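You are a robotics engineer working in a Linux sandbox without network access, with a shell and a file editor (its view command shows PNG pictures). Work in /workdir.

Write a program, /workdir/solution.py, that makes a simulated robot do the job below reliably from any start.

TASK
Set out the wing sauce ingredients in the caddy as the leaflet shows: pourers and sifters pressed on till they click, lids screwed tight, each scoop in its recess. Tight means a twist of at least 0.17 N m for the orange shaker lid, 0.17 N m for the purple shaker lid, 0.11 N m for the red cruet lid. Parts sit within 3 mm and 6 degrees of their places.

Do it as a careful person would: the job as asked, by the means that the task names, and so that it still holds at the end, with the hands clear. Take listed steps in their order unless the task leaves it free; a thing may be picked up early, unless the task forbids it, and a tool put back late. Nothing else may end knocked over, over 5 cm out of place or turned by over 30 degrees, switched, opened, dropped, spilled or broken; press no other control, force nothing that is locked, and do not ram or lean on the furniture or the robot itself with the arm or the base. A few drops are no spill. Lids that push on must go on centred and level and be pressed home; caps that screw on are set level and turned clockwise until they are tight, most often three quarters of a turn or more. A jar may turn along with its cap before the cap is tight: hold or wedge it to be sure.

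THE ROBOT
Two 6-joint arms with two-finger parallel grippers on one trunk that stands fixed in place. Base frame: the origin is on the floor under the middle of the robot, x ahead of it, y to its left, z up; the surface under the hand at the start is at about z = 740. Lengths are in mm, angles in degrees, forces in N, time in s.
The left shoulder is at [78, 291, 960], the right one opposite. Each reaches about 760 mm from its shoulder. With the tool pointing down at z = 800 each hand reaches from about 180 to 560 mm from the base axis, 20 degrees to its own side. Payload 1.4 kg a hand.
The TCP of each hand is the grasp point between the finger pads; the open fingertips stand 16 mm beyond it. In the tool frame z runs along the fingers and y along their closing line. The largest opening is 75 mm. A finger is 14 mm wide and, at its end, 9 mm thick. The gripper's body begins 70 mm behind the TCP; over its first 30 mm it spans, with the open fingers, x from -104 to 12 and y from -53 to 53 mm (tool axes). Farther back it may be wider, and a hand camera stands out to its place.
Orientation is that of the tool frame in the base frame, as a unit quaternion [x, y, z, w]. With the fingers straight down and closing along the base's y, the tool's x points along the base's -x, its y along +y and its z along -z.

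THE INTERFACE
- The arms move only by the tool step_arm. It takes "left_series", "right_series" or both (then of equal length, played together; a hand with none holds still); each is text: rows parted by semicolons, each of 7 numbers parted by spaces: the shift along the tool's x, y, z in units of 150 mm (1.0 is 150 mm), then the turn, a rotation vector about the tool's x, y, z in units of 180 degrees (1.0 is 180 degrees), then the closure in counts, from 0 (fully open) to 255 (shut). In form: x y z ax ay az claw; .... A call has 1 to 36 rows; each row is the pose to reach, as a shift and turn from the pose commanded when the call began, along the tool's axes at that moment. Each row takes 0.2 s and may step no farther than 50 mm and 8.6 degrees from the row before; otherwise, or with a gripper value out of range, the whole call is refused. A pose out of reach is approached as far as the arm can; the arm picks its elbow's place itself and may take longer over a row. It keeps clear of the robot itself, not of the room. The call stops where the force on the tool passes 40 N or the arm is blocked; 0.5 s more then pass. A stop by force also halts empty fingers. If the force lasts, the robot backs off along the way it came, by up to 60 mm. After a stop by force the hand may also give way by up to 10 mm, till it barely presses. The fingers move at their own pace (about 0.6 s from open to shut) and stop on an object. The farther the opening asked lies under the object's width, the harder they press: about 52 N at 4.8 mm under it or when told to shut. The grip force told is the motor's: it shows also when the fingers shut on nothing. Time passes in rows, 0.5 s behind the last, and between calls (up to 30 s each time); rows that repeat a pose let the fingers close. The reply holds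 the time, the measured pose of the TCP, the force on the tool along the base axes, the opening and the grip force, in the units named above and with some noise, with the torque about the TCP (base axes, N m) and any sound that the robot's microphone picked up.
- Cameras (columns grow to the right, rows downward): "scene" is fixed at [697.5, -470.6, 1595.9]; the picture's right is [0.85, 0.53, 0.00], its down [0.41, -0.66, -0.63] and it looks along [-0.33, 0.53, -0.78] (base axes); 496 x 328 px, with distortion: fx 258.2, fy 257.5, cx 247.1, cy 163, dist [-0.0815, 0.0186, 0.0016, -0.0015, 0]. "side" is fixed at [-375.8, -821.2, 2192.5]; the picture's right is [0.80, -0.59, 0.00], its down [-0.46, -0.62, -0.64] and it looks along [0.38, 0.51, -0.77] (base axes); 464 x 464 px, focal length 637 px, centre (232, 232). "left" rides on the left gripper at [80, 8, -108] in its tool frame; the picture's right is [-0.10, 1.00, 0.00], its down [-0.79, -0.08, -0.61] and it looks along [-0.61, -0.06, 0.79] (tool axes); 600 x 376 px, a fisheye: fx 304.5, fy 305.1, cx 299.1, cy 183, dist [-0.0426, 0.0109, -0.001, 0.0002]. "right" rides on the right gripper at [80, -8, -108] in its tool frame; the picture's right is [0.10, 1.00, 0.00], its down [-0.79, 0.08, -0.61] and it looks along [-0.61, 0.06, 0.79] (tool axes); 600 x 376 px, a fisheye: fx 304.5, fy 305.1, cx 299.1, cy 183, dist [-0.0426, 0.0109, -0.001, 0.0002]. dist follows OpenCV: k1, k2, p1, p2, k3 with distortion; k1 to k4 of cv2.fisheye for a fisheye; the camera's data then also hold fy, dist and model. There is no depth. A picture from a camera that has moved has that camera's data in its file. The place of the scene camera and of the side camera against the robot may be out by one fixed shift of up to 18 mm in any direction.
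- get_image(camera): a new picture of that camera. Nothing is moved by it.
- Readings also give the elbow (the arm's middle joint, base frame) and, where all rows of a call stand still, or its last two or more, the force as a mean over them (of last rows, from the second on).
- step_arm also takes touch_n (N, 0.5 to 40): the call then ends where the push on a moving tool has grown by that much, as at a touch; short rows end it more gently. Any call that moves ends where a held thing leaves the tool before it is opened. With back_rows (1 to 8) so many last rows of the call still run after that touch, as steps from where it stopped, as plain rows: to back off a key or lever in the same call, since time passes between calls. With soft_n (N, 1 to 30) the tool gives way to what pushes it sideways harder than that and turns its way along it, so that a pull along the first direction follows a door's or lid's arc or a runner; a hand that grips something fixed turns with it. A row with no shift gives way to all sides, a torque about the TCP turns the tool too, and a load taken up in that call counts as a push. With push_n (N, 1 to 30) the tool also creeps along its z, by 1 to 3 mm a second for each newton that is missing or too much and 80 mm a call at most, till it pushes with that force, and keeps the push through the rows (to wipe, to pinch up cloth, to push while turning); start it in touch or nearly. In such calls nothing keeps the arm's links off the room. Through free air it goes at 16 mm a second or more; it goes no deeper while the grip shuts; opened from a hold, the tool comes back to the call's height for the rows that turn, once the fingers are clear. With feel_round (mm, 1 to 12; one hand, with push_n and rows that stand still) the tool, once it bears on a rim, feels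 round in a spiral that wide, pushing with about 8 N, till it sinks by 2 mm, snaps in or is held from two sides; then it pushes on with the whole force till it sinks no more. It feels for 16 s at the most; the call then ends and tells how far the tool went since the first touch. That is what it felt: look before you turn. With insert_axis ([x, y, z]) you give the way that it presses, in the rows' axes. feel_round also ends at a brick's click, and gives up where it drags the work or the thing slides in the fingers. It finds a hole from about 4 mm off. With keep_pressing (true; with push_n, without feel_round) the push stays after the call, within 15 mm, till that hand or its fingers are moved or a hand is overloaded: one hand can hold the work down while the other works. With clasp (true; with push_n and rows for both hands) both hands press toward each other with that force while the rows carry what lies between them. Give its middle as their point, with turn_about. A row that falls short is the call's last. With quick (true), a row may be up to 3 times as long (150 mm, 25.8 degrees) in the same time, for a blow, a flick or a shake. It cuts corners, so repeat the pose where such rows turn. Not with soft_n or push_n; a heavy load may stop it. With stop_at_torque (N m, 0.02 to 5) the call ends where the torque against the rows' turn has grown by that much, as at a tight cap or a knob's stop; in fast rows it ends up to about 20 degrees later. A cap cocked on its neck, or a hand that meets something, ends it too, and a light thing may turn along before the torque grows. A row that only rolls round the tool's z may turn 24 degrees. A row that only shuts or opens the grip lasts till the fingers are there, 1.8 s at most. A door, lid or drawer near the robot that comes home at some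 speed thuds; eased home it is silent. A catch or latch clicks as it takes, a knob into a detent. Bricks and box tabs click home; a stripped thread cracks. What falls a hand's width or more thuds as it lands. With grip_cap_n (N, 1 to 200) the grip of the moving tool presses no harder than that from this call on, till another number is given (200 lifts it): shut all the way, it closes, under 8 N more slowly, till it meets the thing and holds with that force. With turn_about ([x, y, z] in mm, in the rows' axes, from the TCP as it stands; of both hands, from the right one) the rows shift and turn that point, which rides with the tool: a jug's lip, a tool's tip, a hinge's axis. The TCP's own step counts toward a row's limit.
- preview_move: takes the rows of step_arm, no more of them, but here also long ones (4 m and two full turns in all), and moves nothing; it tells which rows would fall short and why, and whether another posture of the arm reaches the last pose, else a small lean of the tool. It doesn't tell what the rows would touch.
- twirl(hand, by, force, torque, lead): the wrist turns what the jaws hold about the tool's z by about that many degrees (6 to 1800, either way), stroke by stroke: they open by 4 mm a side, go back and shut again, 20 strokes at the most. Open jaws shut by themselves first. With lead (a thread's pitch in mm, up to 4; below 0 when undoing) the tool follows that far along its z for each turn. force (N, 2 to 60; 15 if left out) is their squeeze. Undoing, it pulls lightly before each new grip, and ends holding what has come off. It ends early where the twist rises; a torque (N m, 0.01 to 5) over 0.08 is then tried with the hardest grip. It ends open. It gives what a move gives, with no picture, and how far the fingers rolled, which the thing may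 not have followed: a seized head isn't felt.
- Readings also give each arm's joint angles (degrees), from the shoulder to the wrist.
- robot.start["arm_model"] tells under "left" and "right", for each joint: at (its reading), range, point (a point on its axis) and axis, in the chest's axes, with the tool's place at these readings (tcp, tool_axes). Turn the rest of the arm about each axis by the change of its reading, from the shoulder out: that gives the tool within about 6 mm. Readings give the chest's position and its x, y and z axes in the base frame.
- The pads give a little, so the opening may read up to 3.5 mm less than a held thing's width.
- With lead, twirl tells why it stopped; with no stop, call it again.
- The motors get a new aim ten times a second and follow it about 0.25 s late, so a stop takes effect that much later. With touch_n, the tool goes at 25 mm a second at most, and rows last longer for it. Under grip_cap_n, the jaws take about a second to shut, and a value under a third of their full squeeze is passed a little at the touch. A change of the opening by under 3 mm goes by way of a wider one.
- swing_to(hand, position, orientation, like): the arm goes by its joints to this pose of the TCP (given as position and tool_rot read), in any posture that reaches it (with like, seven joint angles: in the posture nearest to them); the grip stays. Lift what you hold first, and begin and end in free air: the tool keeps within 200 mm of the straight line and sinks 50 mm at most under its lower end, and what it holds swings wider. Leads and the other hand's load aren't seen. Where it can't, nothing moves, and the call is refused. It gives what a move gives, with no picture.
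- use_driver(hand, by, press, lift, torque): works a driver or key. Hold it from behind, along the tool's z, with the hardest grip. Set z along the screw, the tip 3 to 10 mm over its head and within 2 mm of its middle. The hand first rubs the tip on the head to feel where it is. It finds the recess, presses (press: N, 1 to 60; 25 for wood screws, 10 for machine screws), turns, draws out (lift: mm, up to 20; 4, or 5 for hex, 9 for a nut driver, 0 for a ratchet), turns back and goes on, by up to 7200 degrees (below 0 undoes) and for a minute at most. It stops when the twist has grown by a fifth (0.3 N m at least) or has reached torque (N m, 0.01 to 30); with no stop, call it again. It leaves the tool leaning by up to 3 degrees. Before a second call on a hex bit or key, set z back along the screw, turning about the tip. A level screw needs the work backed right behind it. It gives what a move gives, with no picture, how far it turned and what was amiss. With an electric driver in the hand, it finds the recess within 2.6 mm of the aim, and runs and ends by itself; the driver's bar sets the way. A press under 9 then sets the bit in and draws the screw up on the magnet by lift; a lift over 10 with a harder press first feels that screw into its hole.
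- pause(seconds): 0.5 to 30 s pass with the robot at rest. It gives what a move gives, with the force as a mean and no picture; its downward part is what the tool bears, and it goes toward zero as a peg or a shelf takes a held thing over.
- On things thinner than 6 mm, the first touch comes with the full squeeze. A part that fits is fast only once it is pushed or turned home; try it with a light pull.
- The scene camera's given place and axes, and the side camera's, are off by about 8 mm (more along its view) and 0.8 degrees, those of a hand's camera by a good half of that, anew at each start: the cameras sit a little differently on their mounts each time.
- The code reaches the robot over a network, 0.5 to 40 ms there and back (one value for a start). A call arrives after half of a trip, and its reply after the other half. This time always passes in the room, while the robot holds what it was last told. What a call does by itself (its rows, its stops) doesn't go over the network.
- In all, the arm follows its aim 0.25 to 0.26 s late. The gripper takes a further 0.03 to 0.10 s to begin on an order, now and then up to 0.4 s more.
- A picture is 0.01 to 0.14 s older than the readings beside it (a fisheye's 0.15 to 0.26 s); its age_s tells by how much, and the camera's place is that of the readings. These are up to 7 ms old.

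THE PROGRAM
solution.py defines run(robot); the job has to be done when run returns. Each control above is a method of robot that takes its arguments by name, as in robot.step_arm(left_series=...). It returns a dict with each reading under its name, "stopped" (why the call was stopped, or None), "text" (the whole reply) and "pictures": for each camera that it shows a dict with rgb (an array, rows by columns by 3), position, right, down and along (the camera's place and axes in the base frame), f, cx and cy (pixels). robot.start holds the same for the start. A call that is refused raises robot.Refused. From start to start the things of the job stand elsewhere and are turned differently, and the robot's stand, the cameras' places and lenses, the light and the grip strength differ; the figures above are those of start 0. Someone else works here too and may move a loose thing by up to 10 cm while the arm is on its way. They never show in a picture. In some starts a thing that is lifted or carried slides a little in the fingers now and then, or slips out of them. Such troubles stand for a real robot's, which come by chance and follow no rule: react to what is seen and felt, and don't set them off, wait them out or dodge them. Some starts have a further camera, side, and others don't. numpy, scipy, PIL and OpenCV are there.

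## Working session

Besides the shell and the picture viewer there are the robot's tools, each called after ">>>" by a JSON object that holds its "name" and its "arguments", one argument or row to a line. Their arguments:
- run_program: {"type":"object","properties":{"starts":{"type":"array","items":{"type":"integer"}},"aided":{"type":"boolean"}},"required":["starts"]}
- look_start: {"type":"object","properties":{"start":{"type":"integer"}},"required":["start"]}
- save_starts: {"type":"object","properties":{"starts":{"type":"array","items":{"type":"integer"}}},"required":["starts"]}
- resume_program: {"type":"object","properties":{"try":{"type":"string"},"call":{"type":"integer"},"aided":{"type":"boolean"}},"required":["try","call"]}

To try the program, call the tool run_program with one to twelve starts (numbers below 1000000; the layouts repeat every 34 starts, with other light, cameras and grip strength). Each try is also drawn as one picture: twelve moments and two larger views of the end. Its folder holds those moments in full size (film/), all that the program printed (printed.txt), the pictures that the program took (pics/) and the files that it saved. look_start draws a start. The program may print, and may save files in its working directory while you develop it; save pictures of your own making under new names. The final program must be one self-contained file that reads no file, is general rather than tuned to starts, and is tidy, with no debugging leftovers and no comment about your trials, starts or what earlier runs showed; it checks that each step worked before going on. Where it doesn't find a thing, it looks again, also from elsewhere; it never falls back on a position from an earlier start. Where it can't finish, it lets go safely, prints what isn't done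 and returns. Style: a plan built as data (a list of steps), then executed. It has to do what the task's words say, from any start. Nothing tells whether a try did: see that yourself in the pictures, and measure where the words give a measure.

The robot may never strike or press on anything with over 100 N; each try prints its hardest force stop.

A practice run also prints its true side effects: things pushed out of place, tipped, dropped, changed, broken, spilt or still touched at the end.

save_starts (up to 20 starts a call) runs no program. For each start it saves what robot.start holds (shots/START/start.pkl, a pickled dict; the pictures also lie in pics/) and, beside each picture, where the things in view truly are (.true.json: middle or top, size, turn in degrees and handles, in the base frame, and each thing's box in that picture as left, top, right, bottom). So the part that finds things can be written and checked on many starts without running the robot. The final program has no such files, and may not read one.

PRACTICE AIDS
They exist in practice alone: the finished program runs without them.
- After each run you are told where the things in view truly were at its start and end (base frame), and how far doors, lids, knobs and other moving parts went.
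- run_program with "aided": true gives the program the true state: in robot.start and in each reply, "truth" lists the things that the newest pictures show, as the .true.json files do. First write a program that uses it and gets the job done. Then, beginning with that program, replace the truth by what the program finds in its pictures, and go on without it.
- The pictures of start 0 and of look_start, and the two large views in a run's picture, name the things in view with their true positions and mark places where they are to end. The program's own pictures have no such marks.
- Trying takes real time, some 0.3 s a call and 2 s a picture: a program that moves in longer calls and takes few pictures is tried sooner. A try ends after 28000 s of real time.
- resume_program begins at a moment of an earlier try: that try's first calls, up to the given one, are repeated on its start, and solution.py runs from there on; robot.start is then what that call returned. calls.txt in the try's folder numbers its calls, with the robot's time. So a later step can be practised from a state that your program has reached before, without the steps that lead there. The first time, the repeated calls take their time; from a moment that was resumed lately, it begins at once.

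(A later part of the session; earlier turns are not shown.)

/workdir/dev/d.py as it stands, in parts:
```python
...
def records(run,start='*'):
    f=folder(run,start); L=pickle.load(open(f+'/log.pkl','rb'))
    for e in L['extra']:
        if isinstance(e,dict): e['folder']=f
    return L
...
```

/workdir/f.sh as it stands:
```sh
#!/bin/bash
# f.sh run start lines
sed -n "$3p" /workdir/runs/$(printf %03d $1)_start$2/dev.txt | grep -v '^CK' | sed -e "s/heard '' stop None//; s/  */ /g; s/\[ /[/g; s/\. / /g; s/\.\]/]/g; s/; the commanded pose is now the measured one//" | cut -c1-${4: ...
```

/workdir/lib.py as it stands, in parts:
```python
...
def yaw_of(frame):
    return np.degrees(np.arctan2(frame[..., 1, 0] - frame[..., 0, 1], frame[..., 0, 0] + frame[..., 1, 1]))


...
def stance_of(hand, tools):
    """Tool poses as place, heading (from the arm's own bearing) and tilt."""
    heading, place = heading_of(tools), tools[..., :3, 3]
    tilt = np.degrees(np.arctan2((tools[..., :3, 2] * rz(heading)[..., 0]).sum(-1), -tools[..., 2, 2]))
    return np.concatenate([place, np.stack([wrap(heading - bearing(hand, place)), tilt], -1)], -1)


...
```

>>> {"name": "run_program", "arguments": {
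  "starts": [113,86,88,100,58,59,61,64,65,73,74,81],
  "aided": true
}}

```text
start 113: the program ran to its end; ended at 1985 s after 967 calls; force stops 0; side effects: none; picture: runs/038_start113/film.png
truly, at the start (base frame, mm): bamboo caddy middle [332.0, 169.0, 757.0], turned -91.0 degrees; soy cruet middle [504.0, 237.0, 801.0], turned -17.0 degrees; vinegar cruet middle [378.0, 427.0, 807.0], turned -167.0 degrees; ginger shaker middle [381.0, 554.0, 788.0], turned -73.0 degrees; garlic shaker middle [330.0, 650.0, 787.0], turned 69.0 degrees; maple cruet middle [637.0, 451.0, 804.0], turned -36.0 degrees; half tablespoon scoop middle [287.0, -73.0, 752.0], turned -90.0 degrees; half teaspoon scoop middle [457.0, -317.0, 748.0], turned 80.0 degrees; teaspoon scoop middle [286.0, -127.0, 752.0], turned -90.0 degrees; tablespoon scoop middle [289.0, -215.0, 754.0], turned 38.0 degrees; blue pourer middle [205.0, -297.0, 754.0], turned -160.0 degrees; beige pourer middle [173.0, -63.0, 754.0], turned -177.0 degrees; yellow sifter middle [402.0, -157.0, 749.0], turned -136.0 degrees; orange shaker lid middle [548.0, -170.0, 750.0], turned -61.0 degrees; white sifter middle [428.0, -74.0, 749.0], turned 0.0 degrees; purple shaker lid middle [566.0, -97.0, 750.0], turned -85.0 degrees
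truly, at the end (base frame, mm): bamboo caddy middle [332.0, 169.0, 757.0], turned -91.0 degrees; soy cruet middle [406.0, 294.0, 811.0], turned -7.0 degrees; vinegar cruet middle [406.0, 231.0, 813.0], turned 134.0 degrees; ginger shaker middle [405.0, 172.0, 794.0], turned -93.0 degrees; garlic shaker middle [404.0, 106.0, 797.0], turned -2.0 degrees; maple cruet middle [404.0, 39.0, 814.0], turned -93.0 degrees; half tablespoon scoop middle [286.0, 234.0, 761.0], turned -91.0 degrees; half teaspoon scoop middle [284.0, 174.0, 761.0], turned -91.0 degrees; teaspoon scoop middle [285.0, 106.0, 761.0], turned -91.0 degrees; tablespoon scoop middle [286.0, 41.0, 763.0], turned -90.0 degrees; blue pourer middle [406.0, 294.0, 876.0], turned -36.0 degrees; beige pourer middle [406.0, 231.0, 880.0], turned -52.0 degrees; yellow sifter middle [405.0, 172.0, 836.0], turned -152.0 degrees; orange shaker lid middle [405.0, 172.0, 835.0], turned -72.0 degrees; white sifter middle [404.0, 106.0, 842.0], turned 27.0 degrees; purple shaker lid middle [404.0, 106.0, 841.0], turned -160.0 degrees
soy 0 -2 0 y0 t0|vinegar 1 -1 0 y0 t0|ginger -1 -1 0 y-2 t0|garlic -1 -1 0 y-1 t0|maple 0 0 0 y-2 t0|blue 0 -2 0 y0 t0|beige 1 -1 0 y0 t0|yellow -1 -1 0 y-0 t0|white -1 -1 0 y-0 t0|purple -1 -1 -3 y0 t0|orange -1 -1 -3 y-0 t0|hTB 0 -3 0 y0 t0|hts -1 -2 0 y0 t0|ts 1 -1 0 y0 t0|TB -1 -1 0 y1 t0|
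LEFT [] calls 967 cpu 1024

start 86: the program ran to its end; ended at 2009 s after 1015 calls; force stops 0; side effects: none; picture: runs/038_start86/film.png
truly, at the start (base frame, mm): bamboo caddy middle [400.0, 160.0, 757.0], turned -90.0 degrees; soy cruet middle [476.0, 662.0, 801.0], turned -52.0 degrees; vinegar cruet middle [465.0, 402.0, 807.0], turned 7.0 degrees; ginger shaker middle [238.0, 137.0, 784.0], turned -157.0 degrees; garlic shaker middle [496.0, 481.0, 791.0], turned -169.0 degrees; maple cruet middle [613.0, 452.0, 804.0], turned 123.0 degrees; half tablespoon scoop middle [322.0, -313.0, 748.0], turned 105.0 degrees; half teaspoon scoop middle [217.0, -55.0, 748.0], turned -177.0 degrees; teaspoon scoop middle [489.0, -294.0, 751.0], turned 126.0 degrees; tablespoon scoop middle [363.0, -203.0, 754.0], turned 179.0 degrees; blue pourer middle [603.0, -279.0, 754.0], turned 129.0 degrees; beige pourer middle [246.0, 57.0, 754.0], turned -26.0 degrees; yellow sifter middle [424.0, -118.0, 749.0], turned 147.0 degrees; orange shaker lid middle [623.0, -202.0, 750.0], turned -134.0 degrees; white sifter middle [529.0, -88.0, 749.0], turned -77.0 degrees; purple shaker lid middle [555.0, 174.0, 750.0], turned 68.0 degrees
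truly, at the end (base frame, mm): bamboo caddy middle [400.0, 160.0, 757.0], turned -90.0 degrees; soy cruet middle [473.0, 286.0, 811.0], turned -92.0 degrees; vinegar cruet middle [473.0, 225.0, 813.0], turned -38.0 degrees; ginger shaker middle [474.0, 164.0, 794.0], turned -92.0 degrees; garlic shaker middle [474.0, 98.0, 797.0], turned 89.0 degrees; maple cruet middle [474.0, 32.0, 814.0], turned 88.0 degrees; half tablespoon scoop middle [354.0, 224.0, 761.0], turned -90.0 degrees; half teaspoon scoop middle [352.0, 163.0, 761.0], turned -90.0 degrees; teaspoon scoop middle [354.0, 98.0, 761.0], turned -90.0 degrees; tablespoon scoop middle [356.0, 31.0, 763.0], turned -91.0 degrees; blue pourer middle [473.0, 286.0, 876.0], turned -135.0 degrees; beige pourer middle [473.0, 225.0, 880.0], turned 39.0 degrees; yellow sifter middle [474.0, 164.0, 836.0], turned 130.0 degrees; orange shaker lid middle [474.0, 164.0, 835.0], turned -176.0 degrees; white sifter middle [474.0, 98.0, 842.0], turned -143.0 degrees; purple shaker lid middle [474.0, 98.0, 841.0], turned -84.0 degrees
soy 0 -1 0 y-0 t0|vinegar -1 -1 0 y0 t0|ginger -1 0 0 y-2 t0|garlic -1 0 0 y-1 t0|maple -1 0 0 y-2 t0|blue 0 -1 0 y0 t0|beige -1 -1 0 y0 t0|yellow -1 0 0 y0 t0|white -1 0 0 y-0 t0|purple -1 0 -3 y-0 t0|orange -1 0 -3 y0 t0|hTB 0 -2 0 y0 t0|hts 0 -2 0 y0 t0|ts -1 -1 0 y0 t0|TB 1 -2 0 y-1 t0|
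white sifter: it does not go in
LEFT [] calls 1015 cpu 482

start 88: the program ran to its end; ended at 2791 s after 1377 calls; force stops 0; side effects: none; picture: runs/038_start88/film.png
truly, at the start (base frame, mm): bamboo caddy middle [431.0, 163.0, 757.0], turned -79.0 degrees; soy cruet middle [476.0, 491.0, 805.0], turned 16.0 degrees; vinegar cruet middle [414.0, 542.0, 807.0], turned 93.0 degrees; ginger shaker middle [613.0, 172.0, 784.0], turned -117.0 degrees; garlic shaker middle [560.0, 660.0, 787.0], turned 20.0 degrees; maple cruet middle [359.0, 437.0, 808.0], turned -77.0 degrees; half tablespoon scoop middle [387.0, -73.0, 752.0], turned -90.0 degrees; half teaspoon scoop middle [385.0, -237.0, 752.0], turned -90.0 degrees; teaspoon scoop middle [486.0, -302.0, 748.0], turned -74.0 degrees; tablespoon scoop middle [389.0, -183.0, 754.0], turned -90.0 degrees; blue pourer middle [659.0, -88.0, 754.0], turned -138.0 degrees; beige pourer middle [513.0, -181.0, 758.0], turned 87.0 degrees; yellow sifter middle [321.0, -307.0, 745.0], turned -19.0 degrees; orange shaker lid middle [598.0, -300.0, 750.0], turned 16.0 degrees; white sifter middle [674.0, -164.0, 745.0], turned -163.0 degrees; purple shaker lid middle [618.0, 96.0, 750.0], turned 89.0 degrees
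truly, at the end (base frame, mm): bamboo caddy middle [431.0, 163.0, 757.0], turned -79.0 degrees; soy cruet middle [480.0, 300.0, 811.0], turned -4.0 degrees; vinegar cruet middle [493.0, 239.0, 813.0], turned 39.0 degrees; ginger shaker middle [503.0, 179.0, 794.0], turned -82.0 degrees; garlic shaker middle [515.0, 115.0, 797.0], turned -81.0 degrees; maple cruet middle [527.0, 50.0, 814.0], turned -171.0 degrees; half tablespoon scoop middle [375.0, 218.0, 761.0], turned -78.0 degrees; half teaspoon scoop middle [385.0, 158.0, 762.0], turned -79.0 degrees; teaspoon scoop middle [391.0, 162.0, 766.0], turned 144.0 degrees; tablespoon scoop middle [412.0, 28.0, 763.0], turned -80.0 degrees; blue pourer middle [480.0, 300.0, 876.0], turned -54.0 degrees; beige pourer middle [493.0, 239.0, 880.0], turned 141.0 degrees; yellow sifter middle [503.0, 179.0, 836.0], turned -15.0 degrees; orange shaker lid middle [503.0, 179.0, 835.0], turned 58.0 degrees; white sifter middle [515.0, 115.0, 842.0], turned -131.0 degrees; purple shaker lid middle [515.0, 115.0, 841.0], turned 18.0 degrees
soy 1 0 0 y-0 t0|vinegar 1 1 0 y-0 t0|ginger 1 0 0 y-3 t0|garlic 0 -1 0 y-2 t0|maple 0 -2 0 y-2 t0|blue 1 0 0 y-0 t0|beige 1 1 0 y-0 t0|yellow 1 0 0 y0 t0|white 0 -1 0 y0 t0|purple 0 -1 -3 y0 t0|orange 1 0 -3 y0 t0|hTB -2 0 0 y1 t0|hts -1 0 1 y0 t0|TB 1 -2 0 y-1 t0|
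garlic shaker: it is not where it was
maple cruet: stopped in row 7 (left hand): the held thing left the tool; the commanded pose is now the measure
half teaspoon scoop: it does not go in
half teaspoon scoop: it does not sit right
teaspoon scoop: it has not stayed in its recess
teaspoon scoop: it is nowhere in sight
teaspoon scoop: a finger stands on something
teaspoon scoop: the grip missed
teaspoon scoop: no hand can bring it there
teaspoon scoop: it is nowhere in sight
LEFT ['ts'] calls 1377 cpu 701

start 100: the program ran to its end; ended at 2123 s after 1096 calls; force stops 0; side effects: none; picture: runs/038_start100/film.png
truly, at the start (base frame, mm): bamboo caddy middle [540.0, 157.0, 757.0], turned -82.0 degrees; soy cruet middle [522.0, 568.0, 805.0], turned 36.0 degrees; vinegar cruet middle [491.0, 401.0, 807.0], turned -119.0 degrees; ginger shaker middle [415.0, 410.0, 788.0], turned -90.0 degrees; garlic shaker middle [414.0, 506.0, 791.0], turned 42.0 degrees; maple cruet middle [633.0, 451.0, 808.0], turned 17.0 degrees; half tablespoon scoop middle [317.0, -41.0, 748.0], turned -173.0 degrees; half teaspoon scoop middle [455.0, -280.0, 752.0], turned -149.0 degrees; teaspoon scoop middle [456.0, -94.0, 752.0], turned 27.0 degrees; tablespoon scoop middle [439.0, -183.0, 754.0], turned -90.0 degrees; blue pourer middle [637.0, -203.0, 758.0], turned 60.0 degrees; beige pourer middle [721.0, -262.0, 754.0], turned -1.0 degrees; yellow sifter middle [543.0, -322.0, 745.0], turned -107.0 degrees; orange shaker lid middle [577.0, -117.0, 754.0], turned -60.0 degrees; white sifter middle [322.0, -152.0, 745.0], turned -16.0 degrees; purple shaker lid middle [723.0, -121.0, 750.0], turned 163.0 degrees
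truly, at the end (base frame, mm): bamboo caddy middle [540.0, 157.0, 757.0], turned -82.0 degrees; soy cruet middle [597.0, 292.0, 811.0], turned 2.0 degrees; vinegar cruet middle [605.0, 230.0, 813.0], turned -123.0 degrees; ginger shaker middle [613.0, 170.0, 794.0], turned -85.0 degrees; garlic shaker middle [622.0, 105.0, 797.0], turned 8.0 degrees; maple cruet middle [631.0, 39.0, 814.0], turned 6.0 degrees; half tablespoon scoop middle [487.0, 213.0, 761.0], turned -82.0 degrees; half teaspoon scoop middle [493.0, 154.0, 761.0], turned -82.0 degrees; teaspoon scoop middle [503.0, 89.0, 761.0], turned -82.0 degrees; tablespoon scoop middle [516.0, 24.0, 763.0], turned -83.0 degrees; blue pourer middle [597.0, 292.0, 876.0], turned 137.0 degrees; beige pourer middle [605.0, 230.0, 880.0], turned 40.0 degrees; yellow sifter middle [613.0, 170.0, 836.0], turned 17.0 degrees; orange shaker lid middle [613.0, 170.0, 835.0], turned -157.0 degrees; white sifter middle [622.0, 105.0, 842.0], turned -33.0 degrees; purple shaker lid middle [622.0, 105.0, 841.0], turned 64.0 degrees
soy 0 1 0 y0 t0|vinegar 1 0 0 y-0 t0|ginger 0 0 0 y-3 t0|garlic 0 0 0 y0 t0|maple 0 -1 0 y-2 t0|blue 0 1 0 y0 t0|beige 1 0 0 y0 t0|yellow 0 0 0 y0 t0|white 0 0 0 y0 t0|purple 0 0 -3 y0 t0|orange 0 0 -3 y0 t0|hTB 1 0 0 y0 t0|hts -1 -1 0 y0 t0|ts -1 -1 0 y0 t0|TB 0 0 0 y-1 t0|
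orange shaker lid: the hand met something
orange shaker lid: the hand met something
LEFT [] calls 1096 cpu 494

start 58: the program ran to its end; ended at 1794 s after 942 calls; force stops 0; side effects: none; picture: runs/038_start58/film.png
truly, at the start (base frame, mm): bamboo caddy middle [387.0, 214.0, 757.0], turned 92.0 degrees; soy cruet middle [331.0, 712.0, 801.0], turned 153.0 degrees; vinegar cruet middle [596.0, 650.0, 803.0], turned -70.0 degrees; ginger shaker middle [481.0, 690.0, 784.0], turned -176.0 degrees; garlic shaker middle [522.0, 496.0, 791.0], turned -46.0 degrees; maple cruet middle [683.0, 505.0, 804.0], turned -112.0 degrees; half tablespoon scoop middle [268.0, -272.0, 748.0], turned -79.0 degrees; half teaspoon scoop middle [446.0, -276.0, 748.0], turned -76.0 degrees; teaspoon scoop middle [368.0, -90.0, 752.0], turned 76.0 degrees; tablespoon scoop middle [324.0, -169.0, 754.0], turned -76.0 degrees; blue pourer middle [231.0, -43.0, 754.0], turned -26.0 degrees; beige pourer middle [217.0, 35.0, 754.0], turned 26.0 degrees; yellow sifter middle [485.0, -96.0, 749.0], turned 155.0 degrees; orange shaker lid middle [568.0, 167.0, 750.0], turned 162.0 degrees; white sifter middle [603.0, -64.0, 745.0], turned -64.0 degrees; purple shaker lid middle [615.0, -209.0, 750.0], turned 61.0 degrees
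truly, at the end (base frame, mm): bamboo caddy middle [387.0, 214.0, 757.0], turned 92.0 degrees; soy cruet middle [317.0, 87.0, 811.0], turned 36.0 degrees; vinegar cruet middle [316.0, 147.0, 813.0], turned -113.0 degrees; ginger shaker middle [313.0, 209.0, 794.0], turned 90.0 degrees; garlic shaker middle [312.0, 274.0, 797.0], turned 0.0 degrees; maple cruet middle [309.0, 341.0, 814.0], turned 180.0 degrees; half tablespoon scoop middle [433.0, 152.0, 761.0], turned 91.0 degrees; half teaspoon scoop middle [433.0, 213.0, 761.0], turned 92.0 degrees; teaspoon scoop middle [430.0, 279.0, 761.0], turned 92.0 degrees; tablespoon scoop middle [425.0, 344.0, 763.0], turned 92.0 degrees; blue pourer middle [317.0, 87.0, 876.0], turned -63.0 degrees; beige pourer middle [316.0, 147.0, 880.0], turned 74.0 degrees; orange shaker lid middle [313.0, 209.0, 835.0], turned -8.0 degrees; white sifter middle [312.0, 274.0, 842.0], turned 1.0 degrees; purple shaker lid middle [312.0, 274.0, 841.0], turned 26.0 degrees; red cruet lid middle [309.0, 341.0, 873.0], turned -13.0 degrees
soy 1 0 0 y0 t0|vinegar -1 -1 0 y0 t0|ginger 0 0 0 y-2 t0|garlic -1 -1 0 y-2 t0|maple 1 -1 0 y-2 t0|blue 1 0 0 y0 t0|beige -1 -1 0 y0 t0|yellow 0 0 0 y0 t0|white -1 -1 0 y0 t0|purple -1 -1 -3 y0 t0|orange 0 0 -3 y0 t0|hTB 1 0 0 y-1 t0|hts 0 0 0 y0 t0|ts 0 0 0 y0 t0|TB -1 0 0 y0 t0|
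LEFT [] calls 942 cpu 464

start 59: the program ran to its end; ended at 2021 s after 1015 calls; force stops 0; side effects: none; picture: runs/038_start59/film.png
truly, at the start (base frame, mm): bamboo caddy middle [400.0, 60.0, 757.0], turned -90.0 degrees; soy cruet middle [569.0, 99.0, 801.0], turned -16.0 degrees; vinegar cruet middle [500.0, 359.0, 807.0], turned 135.0 degrees; ginger shaker middle [245.0, 162.0, 784.0], turned -71.0 degrees; garlic shaker middle [331.0, 421.0, 791.0], turned -180.0 degrees; maple cruet middle [432.0, 445.0, 808.0], turned -135.0 degrees; half tablespoon scoop middle [337.0, -173.0, 752.0], turned -90.0 degrees; half teaspoon scoop middle [335.0, -337.0, 752.0], turned -90.0 degrees; teaspoon scoop middle [336.0, -227.0, 752.0], turned -90.0 degrees; tablespoon scoop middle [563.0, -403.0, 750.0], turned 89.0 degrees; blue pourer middle [440.0, -224.0, 758.0], turned 149.0 degrees; beige pourer middle [555.0, 8.0, 754.0], turned 151.0 degrees; yellow sifter middle [271.0, -277.0, 749.0], turned -84.0 degrees; orange shaker lid middle [359.0, -411.0, 750.0], turned 45.0 degrees; white sifter middle [237.0, -87.0, 745.0], turned -51.0 degrees; purple shaker lid middle [621.0, -308.0, 750.0], turned -44.0 degrees
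truly, at the end (base frame, mm): bamboo caddy middle [400.0, 60.0, 757.0], turned -90.0 degrees; soy cruet middle [473.0, 186.0, 811.0], turned -10.0 degrees; vinegar cruet middle [473.0, 124.0, 813.0], turned 90.0 degrees; ginger shaker middle [473.0, 63.0, 794.0], turned -92.0 degrees; garlic shaker middle [473.0, -4.0, 797.0], turned 89.0 degrees; maple cruet middle [475.0, -68.0, 814.0], turned 178.0 degrees; half tablespoon scoop middle [354.0, 125.0, 761.0], turned -90.0 degrees; half teaspoon scoop middle [352.0, 64.0, 761.0], turned -90.0 degrees; teaspoon scoop middle [353.0, -2.0, 761.0], turned -90.0 degrees; tablespoon scoop middle [356.0, -68.0, 763.0], turned -90.0 degrees; blue pourer middle [473.0, 186.0, 876.0], turned 166.0 degrees; beige pourer middle [473.0, 124.0, 880.0], turned -178.0 degrees; yellow sifter middle [473.0, 63.0, 836.0], turned -57.0 degrees; orange shaker lid middle [473.0, 63.0, 835.0], turned 94.0 degrees; white sifter middle [473.0, -4.0, 842.0], turned -78.0 degrees; purple shaker lid middle [473.0, -4.0, 841.0], turned -65.0 degrees
soy 0 -1 0 y0 t0|vinegar 0 -1 0 y0 t0|ginger 0 -1 0 y-2 t0|garlic 1 -1 0 y-1 t0|maple -1 1 0 y-2 t0|blue 0 -1 0 y0 t0|beige 0 -1 0 y0 t0|yellow 0 -1 0 y0 t0|white 1 -1 0 y0 t0|purple 1 -1 -3 y0 t0|orange 0 -1 -3 y-0 t0|hTB -1 -2 0 y0 t0|hts -1 -2 0 y0 t0|ts -1 -2 0 y0 t0|TB -1 -2 0 y0 t0|
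LEFT [] calls 1015 cpu 716

start 61: the program ran to its end; ended at 1840 s after 975 calls; force stops 0; side effects: none; picture: runs/038_start61/film.png
truly, at the start (base frame, mm): bamboo caddy middle [455.0, 159.0, 757.0], turned -89.0 degrees; soy cruet middle [271.0, 555.0, 801.0], turned 120.0 degrees; vinegar cruet middle [467.0, 658.0, 803.0], turned -37.0 degrees; ginger shaker middle [346.0, 454.0, 788.0], turned 161.0 degrees; garlic shaker middle [474.0, 531.0, 791.0], turned -179.0 degrees; maple cruet middle [541.0, 551.0, 808.0], turned 171.0 degrees; half tablespoon scoop middle [387.0, -73.0, 752.0], turned -90.0 degrees; half teaspoon scoop middle [386.0, -317.0, 748.0], turned -79.0 degrees; teaspoon scoop middle [386.0, -127.0, 752.0], turned -90.0 degrees; tablespoon scoop middle [315.0, -226.0, 754.0], turned -57.0 degrees; blue pourer middle [554.0, -142.0, 758.0], turned -115.0 degrees; beige pourer middle [574.0, -232.0, 758.0], turned -156.0 degrees; yellow sifter middle [618.0, 91.0, 745.0], turned -122.0 degrees; orange shaker lid middle [671.0, -208.0, 750.0], turned 67.0 degrees; white sifter middle [290.0, 27.0, 745.0], turned -113.0 degrees; purple shaker lid middle [574.0, -302.0, 750.0], turned 178.0 degrees
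truly, at the end (base frame, mm): bamboo caddy middle [455.0, 159.0, 757.0], turned -89.0 degrees; soy cruet middle [526.0, 286.0, 811.0], turned 64.0 degrees; vinegar cruet middle [529.0, 224.0, 813.0], turned -76.0 degrees; ginger shaker middle [529.0, 163.0, 794.0], turned 89.0 degrees; garlic shaker middle [529.0, 98.0, 797.0], turned 90.0 degrees; maple cruet middle [531.0, 32.0, 814.0], turned 89.0 degrees; half tablespoon scoop middle [407.0, 222.0, 761.0], turned -89.0 degrees; half teaspoon scoop middle [406.0, 161.0, 761.0], turned -89.0 degrees; teaspoon scoop middle [409.0, 95.0, 761.0], turned -89.0 degrees; tablespoon scoop middle [412.0, 29.0, 763.0], turned -89.0 degrees; blue pourer middle [526.0, 286.0, 876.0], turned -65.0 degrees; beige pourer middle [529.0, 224.0, 880.0], turned -115.0 degrees; yellow sifter middle [529.0, 163.0, 836.0], turned -157.0 degrees; orange shaker lid middle [529.0, 163.0, 835.0], turned 21.0 degrees; white sifter middle [529.0, 98.0, 842.0], turned -85.0 degrees; purple shaker lid middle [529.0, 98.0, 841.0], turned 77.0 degrees
soy 0 -1 0 y0 t0|vinegar 0 1 0 y-0 t0|ginger 0 0 0 y-2 t0|garlic -1 -1 0 y-1 t0|maple -1 0 0 y-2 t0|blue 0 -1 0 y-0 t0|beige 0 1 0 y0 t0|yellow 0 0 0 y0 t0|white -1 -1 0 y-0 t0|purple -1 -1 -3 y0 t0|orange 0 0 -3 y0 t0|hTB 0 -3 0 y0 t0|hts 0 -3 0 y0 t0|ts 0 -2 0 y0 t0|TB 0 -3 0 y0 t0|
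LEFT [] calls 975 cpu 429

start 64: the program ran to its end; ended at 2698 s after 1192 calls; force stops 0; side effects: none; picture: runs/038_start64/film.png
truly, at the start (base frame, mm): bamboo caddy middle [350.0, 110.0, 757.0], turned -90.0 degrees; soy cruet middle [310.0, 427.0, 805.0], turned 2.0 degrees; vinegar cruet middle [448.0, 448.0, 807.0], turned -27.0 degrees; ginger shaker middle [197.0, 116.0, 784.0], turned -164.0 degrees; garlic shaker middle [431.0, 583.0, 787.0], turned -32.0 degrees; maple cruet middle [510.0, 145.0, 804.0], turned -91.0 degrees; half tablespoon scoop middle [287.0, -123.0, 752.0], turned -90.0 degrees; half teaspoon scoop middle [299.0, -343.0, 751.0], turned 155.0 degrees; teaspoon scoop middle [286.0, -177.0, 752.0], turned -90.0 degrees; tablespoon scoop middle [311.0, -243.0, 754.0], turned 79.0 degrees; blue pourer middle [546.0, -132.0, 754.0], turned 128.0 degrees; beige pourer middle [373.0, -353.0, 754.0], turned -128.0 degrees; yellow sifter middle [512.0, -6.0, 745.0], turned 175.0 degrees; orange shaker lid middle [470.0, -217.0, 754.0], turned -90.0 degrees; white sifter middle [449.0, -355.0, 745.0], turned 56.0 degrees; purple shaker lid middle [553.0, -244.0, 750.0], turned -145.0 degrees
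truly, at the end (base frame, mm): bamboo caddy middle [350.0, 110.0, 757.0], turned -90.0 degrees; soy cruet middle [424.0, 236.0, 811.0], turned -40.0 degrees; vinegar cruet middle [423.0, 174.0, 813.0], turned -90.0 degrees; ginger shaker middle [424.0, 113.0, 794.0], turned 178.0 degrees; garlic shaker middle [425.0, 62.0, 799.0], turned 104.0 degrees; maple cruet middle [423.0, -19.0, 814.0], turned -92.0 degrees; half tablespoon scoop middle [304.0, 174.0, 761.0], turned -90.0 degrees; half teaspoon scoop middle [302.0, 114.0, 761.0], turned -91.0 degrees; teaspoon scoop middle [303.0, 48.0, 761.0], turned -89.0 degrees; tablespoon scoop middle [306.0, -18.0, 763.0], turned -89.0 degrees; blue pourer middle [424.0, 236.0, 876.0], turned -174.0 degrees; beige pourer middle [423.0, 174.0, 880.0], turned 14.0 degrees; yellow sifter middle [424.0, 113.0, 836.0], turned 157.0 degrees; orange shaker lid middle [424.0, 113.0, 835.0], turned -109.0 degrees; white sifter middle [449.0, -355.0, 745.0], turned 56.0 degrees; purple shaker lid middle [553.0, -244.0, 750.0], turned -145.0 degrees
soy 0 0 0 y0 t0|vinegar 0 -1 0 y0 t0|ginger 0 0 0 y-2 t0|maple 0 -1 0 y-2 t0|blue 0 0 0 y0 t0|beige 0 -1 0 y0 t0|yellow 0 0 0 y0 t0|orange 0 0 -3 y0 t0|hTB 0 -2 0 y0 t0|hts 0 -2 0 y-1 t0|ts -2 -2 0 y1 t0|TB -2 -2 0 y1 t2|
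garlic shaker: stopped in row 27 (left hand): the held thing left the tool; the commanded pose is now the meas
garlic shaker: the hold does not suit the place
garlic shaker: it is not where it was
garlic shaker: it is not where it was
maple cruet: the hand met something
maple cruet: it does not go in
garlic shaker: no hand can bring it there
yellow sifter: it is no longer under the hand
garlic shaker: no hand can bring it there
garlic shaker: no hand can bring it there
LEFT ['garlic', 'white', 'purple'] calls 1192 cpu 828

start 65: the program ran to its end; ended at 1677 s after 875 calls; force stops 0; side effects: none; picture: runs/038_start65/film.png
truly, at the start (base frame, mm): bamboo caddy middle [400.0, 160.0, 757.0], turned -90.0 degrees; soy cruet middle [220.0, 340.0, 801.0], turned -176.0 degrees; vinegar cruet middle [590.0, 439.0, 803.0], turned -112.0 degrees; ginger shaker middle [390.0, 505.0, 788.0], turned -138.0 degrees; garlic shaker middle [382.0, 394.0, 791.0], turned -153.0 degrees; maple cruet middle [489.0, 526.0, 808.0], turned -111.0 degrees; half tablespoon scoop middle [337.0, -73.0, 752.0], turned -90.0 degrees; half teaspoon scoop middle [414.0, -310.0, 748.0], turned -115.0 degrees; teaspoon scoop middle [336.0, -127.0, 752.0], turned -90.0 degrees; tablespoon scoop middle [339.0, -183.0, 754.0], turned -90.0 degrees; blue pourer middle [298.0, -232.0, 758.0], turned -163.0 degrees; beige pourer middle [241.0, 11.0, 754.0], turned 78.0 degrees; yellow sifter middle [615.0, -95.0, 745.0], turned -117.0 degrees; orange shaker lid middle [611.0, -263.0, 750.0], turned -62.0 degrees; white sifter middle [565.0, 28.0, 745.0], turned -39.0 degrees; purple shaker lid middle [487.0, -119.0, 754.0], turned -29.0 degrees
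truly, at the end (base frame, mm): bamboo caddy middle [400.0, 160.0, 757.0], turned -90.0 degrees; soy cruet middle [473.0, 286.0, 811.0], turned -147.0 degrees; vinegar cruet middle [475.0, 224.0, 813.0], turned -122.0 degrees; ginger shaker middle [473.0, 164.0, 794.0], turned 178.0 degrees; garlic shaker middle [474.0, 98.0, 797.0], turned 179.0 degrees; maple cruet middle [475.0, 31.0, 814.0], turned 178.0 degrees; half tablespoon scoop middle [354.0, 224.0, 761.0], turned -89.0 degrees; half teaspoon scoop middle [353.0, 163.0, 761.0], turned -90.0 degrees; teaspoon scoop middle [354.0, 97.0, 761.0], turned -90.0 degrees; tablespoon scoop middle [356.0, 31.0, 763.0], turned -90.0 degrees; blue pourer middle [473.0, 286.0, 876.0], turned -94.0 degrees; beige pourer middle [475.0, 224.0, 880.0], turned 132.0 degrees; yellow sifter middle [473.0, 164.0, 836.0], turned -88.0 degrees; orange shaker lid middle [473.0, 164.0, 835.0], turned -102.0 degrees; white sifter middle [474.0, 98.0, 842.0], turned -25.0 degrees; purple shaker lid middle [474.0, 98.0, 841.0], turned -136.0 degrees
soy 0 -1 0 y0 t0|vinegar 0 1 0 y0 t0|ginger -1 -1 0 y-2 t0|garlic -1 0 0 y-1 t0|maple 0 1 0 y-2 t0|blue 0 -1 0 y-0 t0|beige 0 1 0 y-0 t0|yellow -1 -1 0 y0 t0|white -1 0 0 y0 t0|purple -1 0 -3 y-0 t0|orange -1 -1 -3 y-0 t0|hTB -1 -2 0 y1 t0|hts 0 -1 0 y0 t0|ts 0 -1 0 y0 t0|TB 0 -2 0 y0 t0|
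LEFT [] calls 875 cpu 384

start 73: the program ran to its end; ended at 1827 s after 903 calls; force stops 0; side effects: none; picture: runs/038_start73/film.png
truly, at the start (base frame, mm): bamboo caddy middle [328.0, 116.0, 757.0], turned -91.0 degrees; soy cruet middle [621.0, 374.0, 801.0], turned 34.0 degrees; vinegar cruet middle [343.0, 471.0, 807.0], turned -116.0 degrees; ginger shaker middle [257.0, 478.0, 788.0], turned -150.0 degrees; garlic shaker middle [473.0, 346.0, 791.0], turned 30.0 degrees; maple cruet middle [333.0, 572.0, 804.0], turned 162.0 degrees; half tablespoon scoop middle [287.0, -123.0, 752.0], turned -90.0 degrees; half teaspoon scoop middle [285.0, -287.0, 752.0], turned -90.0 degrees; teaspoon scoop middle [430.0, -274.0, 752.0], turned -97.0 degrees; tablespoon scoop middle [291.0, -195.0, 754.0], turned -67.0 degrees; blue pourer middle [420.0, -362.0, 754.0], turned -108.0 degrees; beige pourer middle [563.0, -271.0, 754.0], turned 174.0 degrees; yellow sifter middle [314.0, -351.0, 745.0], turned -110.0 degrees; orange shaker lid middle [482.0, -156.0, 754.0], turned -175.0 degrees; white sifter middle [529.0, 157.0, 745.0], turned 55.0 degrees; purple shaker lid middle [492.0, -9.0, 750.0], turned -20.0 degrees
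truly, at the end (base frame, mm): bamboo caddy middle [328.0, 116.0, 757.0], turned -91.0 degrees; soy cruet middle [404.0, 241.0, 811.0], turned 14.0 degrees; vinegar cruet middle [402.0, 179.0, 813.0], turned 173.0 degrees; ginger shaker middle [402.0, 118.0, 794.0], turned 87.0 degrees; garlic shaker middle [401.0, 51.0, 797.0], turned -2.0 degrees; maple cruet middle [399.0, -15.0, 814.0], turned 87.0 degrees; half tablespoon scoop middle [283.0, 180.0, 761.0], turned -91.0 degrees; half teaspoon scoop middle [280.0, 121.0, 761.0], turned -91.0 degrees; teaspoon scoop middle [280.0, 54.0, 761.0], turned -90.0 degrees; tablespoon scoop middle [281.0, -12.0, 763.0], turned -91.0 degrees; blue pourer middle [404.0, 241.0, 876.0], turned -108.0 degrees; beige pourer middle [402.0, 179.0, 880.0], turned -123.0 degrees; yellow sifter middle [402.0, 118.0, 836.0], turned 57.0 degrees; orange shaker lid middle [402.0, 118.0, 835.0], turned 177.0 degrees; white sifter middle [401.0, 51.0, 842.0], turned 33.0 degrees; purple shaker lid middle [401.0, 51.0, 841.0], turned -72.0 degrees
soy 0 0 0 y0 t0|vinegar 0 -1 0 y-0 t0|ginger 0 0 0 y-2 t0|garlic 1 0 0 y-1 t0|maple 1 -1 0 y-2 t0|blue 0 0 0 y0 t0|beige 0 -1 0 y-0 t0|yellow 0 0 0 y0 t0|white 1 0 0 y0 t0|purple 1 0 -3 y-0 t0|orange 0 0 -3 y0 t0|hTB 1 -2 0 y0 t0|hts -1 -2 0 y0 t0|ts -1 -2 0 y1 t0|TB 0 -2 0 y0 t0|
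LEFT [] calls 903 cpu 465

start 74: the program ran to its end; ended at 1675 s after 893 calls; force stops 0; side effects: none; picture: runs/038_start74/film.png
truly, at the start (base frame, mm): bamboo caddy middle [395.0, 75.0, 757.0], turned -89.0 degrees; soy cruet middle [445.0, 304.0, 805.0], turned 119.0 degrees; vinegar cruet middle [373.0, 289.0, 807.0], turned 114.0 degrees; ginger shaker middle [344.0, 379.0, 788.0], turned 172.0 degrees; garlic shaker middle [416.0, 398.0, 791.0], turned 104.0 degrees; maple cruet middle [337.0, 521.0, 804.0], turned 2.0 degrees; half tablespoon scoop middle [244.0, -67.0, 748.0], turned 2.0 degrees; half teaspoon scoop middle [335.0, -337.0, 752.0], turned -90.0 degrees; teaspoon scoop middle [336.0, -227.0, 752.0], turned -90.0 degrees; tablespoon scoop middle [615.0, -252.0, 750.0], turned -1.0 degrees; blue pourer middle [407.0, -180.0, 758.0], turned 69.0 degrees; beige pourer middle [549.0, -41.0, 754.0], turned 116.0 degrees; yellow sifter middle [613.0, -399.0, 745.0], turned 139.0 degrees; orange shaker lid middle [383.0, -421.0, 750.0], turned 153.0 degrees; white sifter middle [299.0, -401.0, 745.0], turned 60.0 degrees; purple shaker lid middle [527.0, -216.0, 754.0], turned -78.0 degrees
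truly, at the end (base frame, mm): bamboo caddy middle [394.0, 75.0, 757.0], turned -89.0 degrees; soy cruet middle [465.0, 203.0, 811.0], turned 106.0 degrees; vinegar cruet middle [467.0, 140.0, 813.0], turned 76.0 degrees; ginger shaker middle [468.0, 81.0, 794.0], turned 89.0 degrees; garlic shaker middle [470.0, 13.0, 797.0], turned 0.0 degrees; maple cruet middle [471.0, -52.0, 814.0], turned -91.0 degrees; half tablespoon scoop middle [347.0, 139.0, 761.0], turned -89.0 degrees; half teaspoon scoop middle [346.0, 77.0, 761.0], turned -89.0 degrees; teaspoon scoop middle [349.0, 10.0, 761.0], turned -89.0 degrees; tablespoon scoop middle [353.0, -55.0, 763.0], turned -88.0 degrees; blue pourer middle [465.0, 203.0, 876.0], turned 131.0 degrees; beige pourer middle [467.0, 141.0, 880.0], turned 78.0 degrees; yellow sifter middle [468.0, 81.0, 836.0], turned -136.0 degrees; orange shaker lid middle [468.0, 81.0, 835.0], turned -167.0 degrees; white sifter middle [470.0, 13.0, 842.0], turned -154.0 degrees; purple shaker lid middle [470.0, 13.0, 841.0], turned -92.0 degrees
soy -1 -1 0 y-0 t0|vinegar 0 0 0 y0 t0|ginger -2 0 0 y-2 t0|garlic 0 1 0 y-1 t0|maple -1 1 0 y-2 t0|blue -1 -1 0 y-0 t0|beige -1 0 0 y0 t0|yellow -2 0 0 y-0 t0|white 0 1 0 y-0 t0|purple 0 1 -3 y-0 t0|orange -2 0 -3 y0 t0|hTB -1 -2 0 y0 t0|hts 0 -2 0 y0 t0|ts 1 -1 0 y0 t0|TB -1 -1 0 y1 t0|
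LEFT [] calls 893 cpu 414

start 81: the program ran to its end; ended at 2227 s after 1123 calls; force stops 0; side effects: none; picture: runs/038_start81/film.png
truly, at the start (base frame, mm): bamboo caddy middle [400.0, 110.0, 757.0], turned -90.0 degrees; soy cruet middle [526.0, 338.0, 805.0], turned -151.0 degrees; vinegar cruet middle [292.0, 406.0, 807.0], turned -66.0 degrees; ginger shaker middle [552.0, 603.0, 784.0], turned 110.0 degrees; garlic shaker middle [444.0, 497.0, 791.0], turned 102.0 degrees; maple cruet middle [432.0, 335.0, 808.0], turned -17.0 degrees; half tablespoon scoop middle [337.0, -123.0, 752.0], turned -90.0 degrees; half teaspoon scoop middle [326.0, -295.0, 752.0], turned 83.0 degrees; teaspoon scoop middle [336.0, -177.0, 752.0], turned -90.0 degrees; tablespoon scoop middle [339.0, -233.0, 754.0], turned -90.0 degrees; blue pourer middle [609.0, -158.0, 754.0], turned -15.0 degrees; beige pourer middle [462.0, -137.0, 758.0], turned -18.0 degrees; yellow sifter middle [515.0, -377.0, 745.0], turned 30.0 degrees; orange shaker lid middle [492.0, -269.0, 754.0], turned -87.0 degrees; white sifter middle [563.0, -34.0, 745.0], turned -59.0 degrees; purple shaker lid middle [614.0, -226.0, 750.0], turned 169.0 degrees
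truly, at the end (base frame, mm): bamboo caddy middle [400.0, 110.0, 757.0], turned -90.0 degrees; soy cruet middle [473.0, 235.0, 811.0], turned -167.0 degrees; vinegar cruet middle [473.0, 174.0, 813.0], turned -135.0 degrees; ginger shaker middle [473.0, 113.0, 794.0], turned 88.0 degrees; garlic shaker middle [473.0, 48.0, 797.0], turned -2.0 degrees; maple cruet middle [474.0, -20.0, 814.0], turned -2.0 degrees; half tablespoon scoop middle [354.0, 174.0, 761.0], turned -90.0 degrees; half teaspoon scoop middle [352.0, 112.0, 761.0], turned -90.0 degrees; teaspoon scoop middle [353.0, 47.0, 761.0], turned -89.0 degrees; tablespoon scoop middle [356.0, -19.0, 763.0], turned -91.0 degrees; blue pourer middle [473.0, 235.0, 876.0], turned 37.0 degrees; beige pourer middle [473.0, 174.0, 880.0], turned 53.0 degrees; yellow sifter middle [473.0, 113.0, 836.0], turned 92.0 degrees; orange shaker lid middle [473.0, 113.0, 835.0], turned -144.0 degrees; white sifter middle [473.0, 48.0, 842.0], turned -14.0 degrees; purple shaker lid middle [473.0, 48.0, 841.0], turned 138.0 degrees
soy 1 -1 0 y0 t0|vinegar 0 -1 0 y0 t0|ginger 0 -1 0 y-2 t0|garlic -1 -1 0 y-2 t0|maple 1 0 0 y-2 t0|blue 1 -1 0 y0 t0|beige 0 -1 0 y0 t0|yellow 0 -1 0 y-0 t0|white -1 -1 0 y0 t0|purple -1 -1 -3 y-0 t0|orange 0 -1 -3 y0 t0|hTB 0 -2 0 y0 t0|hts 1 -2 0 y0 t0|ts -1 -2 0 y1 t0|TB 1 -2 0 y-1 t0|
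soy cruet: stopped in row 7 (left hand): the held thing left the tool; the commanded pose is now the measured 
maple cruet: it does not go in
beige pourer: it is not where it was
tablespoon scoop: it does not go in
LEFT [] calls 1123 cpu 485
```

```bash
cd /workdir; grep -nE "^[a-z].*: |STOP|MOVED|STEP" runs/038_start64/dev.txt | cut -c1-170 | head -40
```

```text
3:74 STEP <lambda> survey True 74 calls cpu 148
23:105 STEP set_in ginger shaker True 31 calls cpu 12
43:138 STEP set_in soy cruet True 33 calls cpu 10
52:152   STOP stopped in row 27 (left hand): the held thing left the tool; the commanded pose is now the measured one F [-0.3 -0.1 -0.1] [424.  36. 923.  -6.  11.]
54:garlic shaker: stopped in row 27 (left hand): the held thing left the tool; the commanded pose is now the measured one
64:garlic shaker: the hold does not suit the place
65:189   STOP stopped in row 8 (left hand): the held thing left the tool; the commanded pose is now the measured one F [-0.4  0.4 -1. ] [428.  50. 936. -18.  11.]
70:garlic shaker: it is not where it was
74:garlic shaker: it is not where it was
75:314 STEP set_in garlic shaker False 176 calls cpu 265
96:349 STEP set_in vinegar cruet True 35 calls cpu 17
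107:maple cruet: the hand met something
125:391   !! MOVED garlic [ 12. -13.   2.] to [427.0, -9.0, 802.0] yaw 131.0 131.0 tilt 91 102
129:394   !! MOVED garlic [-7. 29. -2.] to [420.0, 20.0, 800.0] yaw 131.0 88.0 tilt 102 90
130:395   !! MOVED garlic [-2.  8.  0.] to [418.0, 28.0, 800.0] yaw 88.0 87.0 tilt 90 90
131:396   !! MOVED garlic [-1.  4. -1.] to [417.0, 32.0, 799.0] yaw 87.0 84.0 tilt 90 90
134:401   !! MOVED garlic [-1.  4.  0.] to [416.0, 38.0, 799.0] yaw 85.0 86.0 tilt 90 90
176:maple cruet: it does not go in
177:442   !! MOVED garlic [-1.  4.  1.] to [413.0, 55.0, 800.0] yaw 85.0 83.0 tilt 90 90
178:443   !! MOVED garlic [12.  8. -1.] to [425.0, 63.0, 799.0] yaw 83.0 106.0 tilt 90 90
208:488 STEP set_in maple cruet True 139 calls cpu 28
210:garlic shaker: no hand can bring it there
211:544 STEP set_in garlic shaker False 56 calls cpu 68
250:594 STEP press_on blue pourer True 50 calls cpu 6
295:649 STEP press_on beige pourer True 55 calls cpu 8
304:yellow sifter: it is no longer under the hand
327:708 STEP press_on yellow sifter True 59 calls cpu 12
360:826 STEP screw_on orange shaker lid True 118 calls cpu 12
388:925 STEP screw_on red cruet lid True 99 calls cpu 12
408:956 STEP set_in half tablespoon scoop True 31 calls cpu 7
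428:988 STEP set_in half teaspoon scoop True 32 calls cpu 7
448:1019 STEP set_in teaspoon scoop True 31 calls cpu 8
482:1071 STEP set_in tablespoon scoop True 52 calls cpu 20
501:1078 STEP look_over scoops True 7 calls cpu 6
503:garlic shaker: no hand can bring it there
504:1134 STEP set_in garlic shaker False 56 calls cpu 65
506:garlic shaker: no hand can bring it there
507:1191 STEP set_in garlic shaker False 57 calls cpu 65
508:1192 STEP park right hand True 1 calls cpu 0
```

```bash
cd /workdir && grep -nE "^[a-z].*: |STOP|MOVED|STEP" runs/038_start88/dev.txt | cut -c1-170 | head -60
```

```text
3:71 STEP <lambda> survey True 71 calls cpu 128
25:105 STEP set_in ginger shaker True 34 calls cpu 11
28:105   !! MOVED garlic [54. -6.  0.] to [614.0, 654.0, 787.0] yaw 20.0 21.0 tilt 0 0
31:garlic shaker: it is not where it was
52:153 STEP set_in garlic shaker True 48 calls cpu 15
73:189 STEP set_in soy cruet True 36 calls cpu 9
95:223 STEP set_in vinegar cruet True 34 calls cpu 15
103:235   STOP stopped in row 7 (left hand): the held thing left the tool; the commanded pose is now the measured one F [ 0.5 -0.  -0.6] [375. 438. 913.  19.  28.]
104:maple cruet: stopped in row 7 (left hand): the held thing left the tool; the commanded pose is now the measured one
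127:286 STEP set_in maple cruet True 63 calls cpu 23
164:353 STEP press_on blue pourer True 67 calls cpu 52
194:396 STEP press_on beige pourer True 43 calls cpu 13
217:430 STEP press_on yellow sifter True 34 calls cpu 9
256:486 STEP press_on white sifter True 56 calls cpu 10
286:609 STEP screw_on orange shaker lid True 123 calls cpu 12
316:722 STEP screw_on purple shaker lid True 113 calls cpu 13
347:839 STEP screw_on red cruet lid True 117 calls cpu 8
367:868 STEP set_in half tablespoon scoop True 29 calls cpu 9
387:901 STEP set_in teaspoon scoop True 33 calls cpu 6
396:913   !! MOVED ts [-12.  60.   5.] to [385.0, 152.0, 766.0] yaw -79.0 140.0 tilt 0 180
423:half teaspoon scoop: it does not go in
463:half teaspoon scoop: it does not sit right
486:1051 STEP set_in half teaspoon scoop True 150 calls cpu 22
506:1084 STEP set_in tablespoon scoop True 33 calls cpu 6
528:teaspoon scoop: it has not stayed in its recess
535:1094 STEP look_over scoops True 10 calls cpu 7
537:teaspoon scoop: it is nowhere in sight
538:1150 STEP set_in teaspoon scoop False 56 calls cpu 65
553:1157 STEP look_over scoops True 7 calls cpu 5
560:teaspoon scoop: a finger stands on something
570:teaspoon scoop: the grip missed
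571:teaspoon scoop: no hand can bring it there
572:1303 STEP set_in teaspoon scoop False 146 calls cpu 140
587:1310 STEP look_over scoops True 7 calls cpu 5
589:teaspoon scoop: it is nowhere in sight
590:1366 STEP set_in teaspoon scoop False 56 calls cpu 60
612:1376 STEP look_over scoops True 10 calls cpu 5
613:1377 STEP park left hand True 1 calls cpu 0
```

```bash
cd /workdir && ./f.sh 38 88 386,398 190; ./py <<'E'
L=records(38,88)
for e in L['extra']:
    if isinstance(e,tuple) and e[0]=='held' and 908<=e[1]<=917:
        F=e[3]@e[4]; print(e[1],'tool',stance_of('right',e[3]).round(0),'held',F[:3,3].round(0),'yaw %.0f'%yaw_of(F),'true',e[5] and (e[5]['centre'],e[5]['yaw'],e[5]['tilt']),e[6])
for c in range(910,916):
    n,a,r=L['log'][c-1][:3]; print(c,n,len(str(a).split(';')),r.get('heard'),r.get('stopped'))
E
```

```text
901 left True true [63.2 -3.4 13 ] yaw 0 tilt 0 seat [63.1 -1.8 13 ]
901 STEP set_in teaspoon scoop True 33 calls cpu 6
901 take hts right
904 caddy sup 0.56 seen 0.43 surprise 0.9 d [-0.1 -0.1 0.2 -0 0 0 ]
904 see hts ok sup 0.70 seen 1.00 ch [-0.1 0.4 -1 -0 -0 0.2] lean 0.0 err [1.1 4.2 -1 ]
908 see hts ok sup 0.68 seen 1.00 ch [-0.4 -0.4 0.7 -0.1 -0 -0.1] lean 0.1 err [0.6 3.9 -0.4]
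910 closed off [0.2 0.2 -0.5] opening 12.3 / 13.0 F [0.3 -0.2 1.8]
912 see hts ok sup 0.72 seen 0.40 ch [0.5 0.1 0.1 0 0 -0.3] lean 0.1 err [1.1 4.6 -0 ]
913 taken stance [355 -237 802 -13 20] open 12.3 in hand [-65.8 -0.3 49.6] F [0.2 0.2 -1.1] true [392.4 -77.8 38 ] yaw -11 tilt 0
913 !! MOVED ts [-12 60 5] to [385.0, 152.0, 766.0] yaw -79.0 140.0 tilt 0 180
916 caddy sup 0.68 seen 0.53 surprise 0.7 d [0.5 0 -0.5 -0 -0 -0 ]
916 see hts ok sup 0.65 seen 0.41 ch [-0.1 -5.5 -24.3 -16.2 -0 -0 ] lean 16.3 err [0.6 0.9 -7 ]

913 tool [ 355. -237.  802.  -13.   20.] held [ 434. -239.  778.] yaw -91 true ([385.0, -237.0, 786.0], -90.0, 0) 12.3
914 tool [360. 151. 818. -46.  20.] held [437. 165. 794.] yaw -80 true ([381.0, 155.0, 784.0], -79.0, 23) 12.3
917 tool [353. 149. 792. -47.  36.] held [436. 164. 766.] yaw -80 true ([383.0, 156.0, 768.0], -80.0, 6) 12.3
910 step_arm 1 None None
911 pause 1 None None
912 get_image 1 None None
913 step_arm 1 None None
914 step_arm 1 None None
915 pause 1 None None
```

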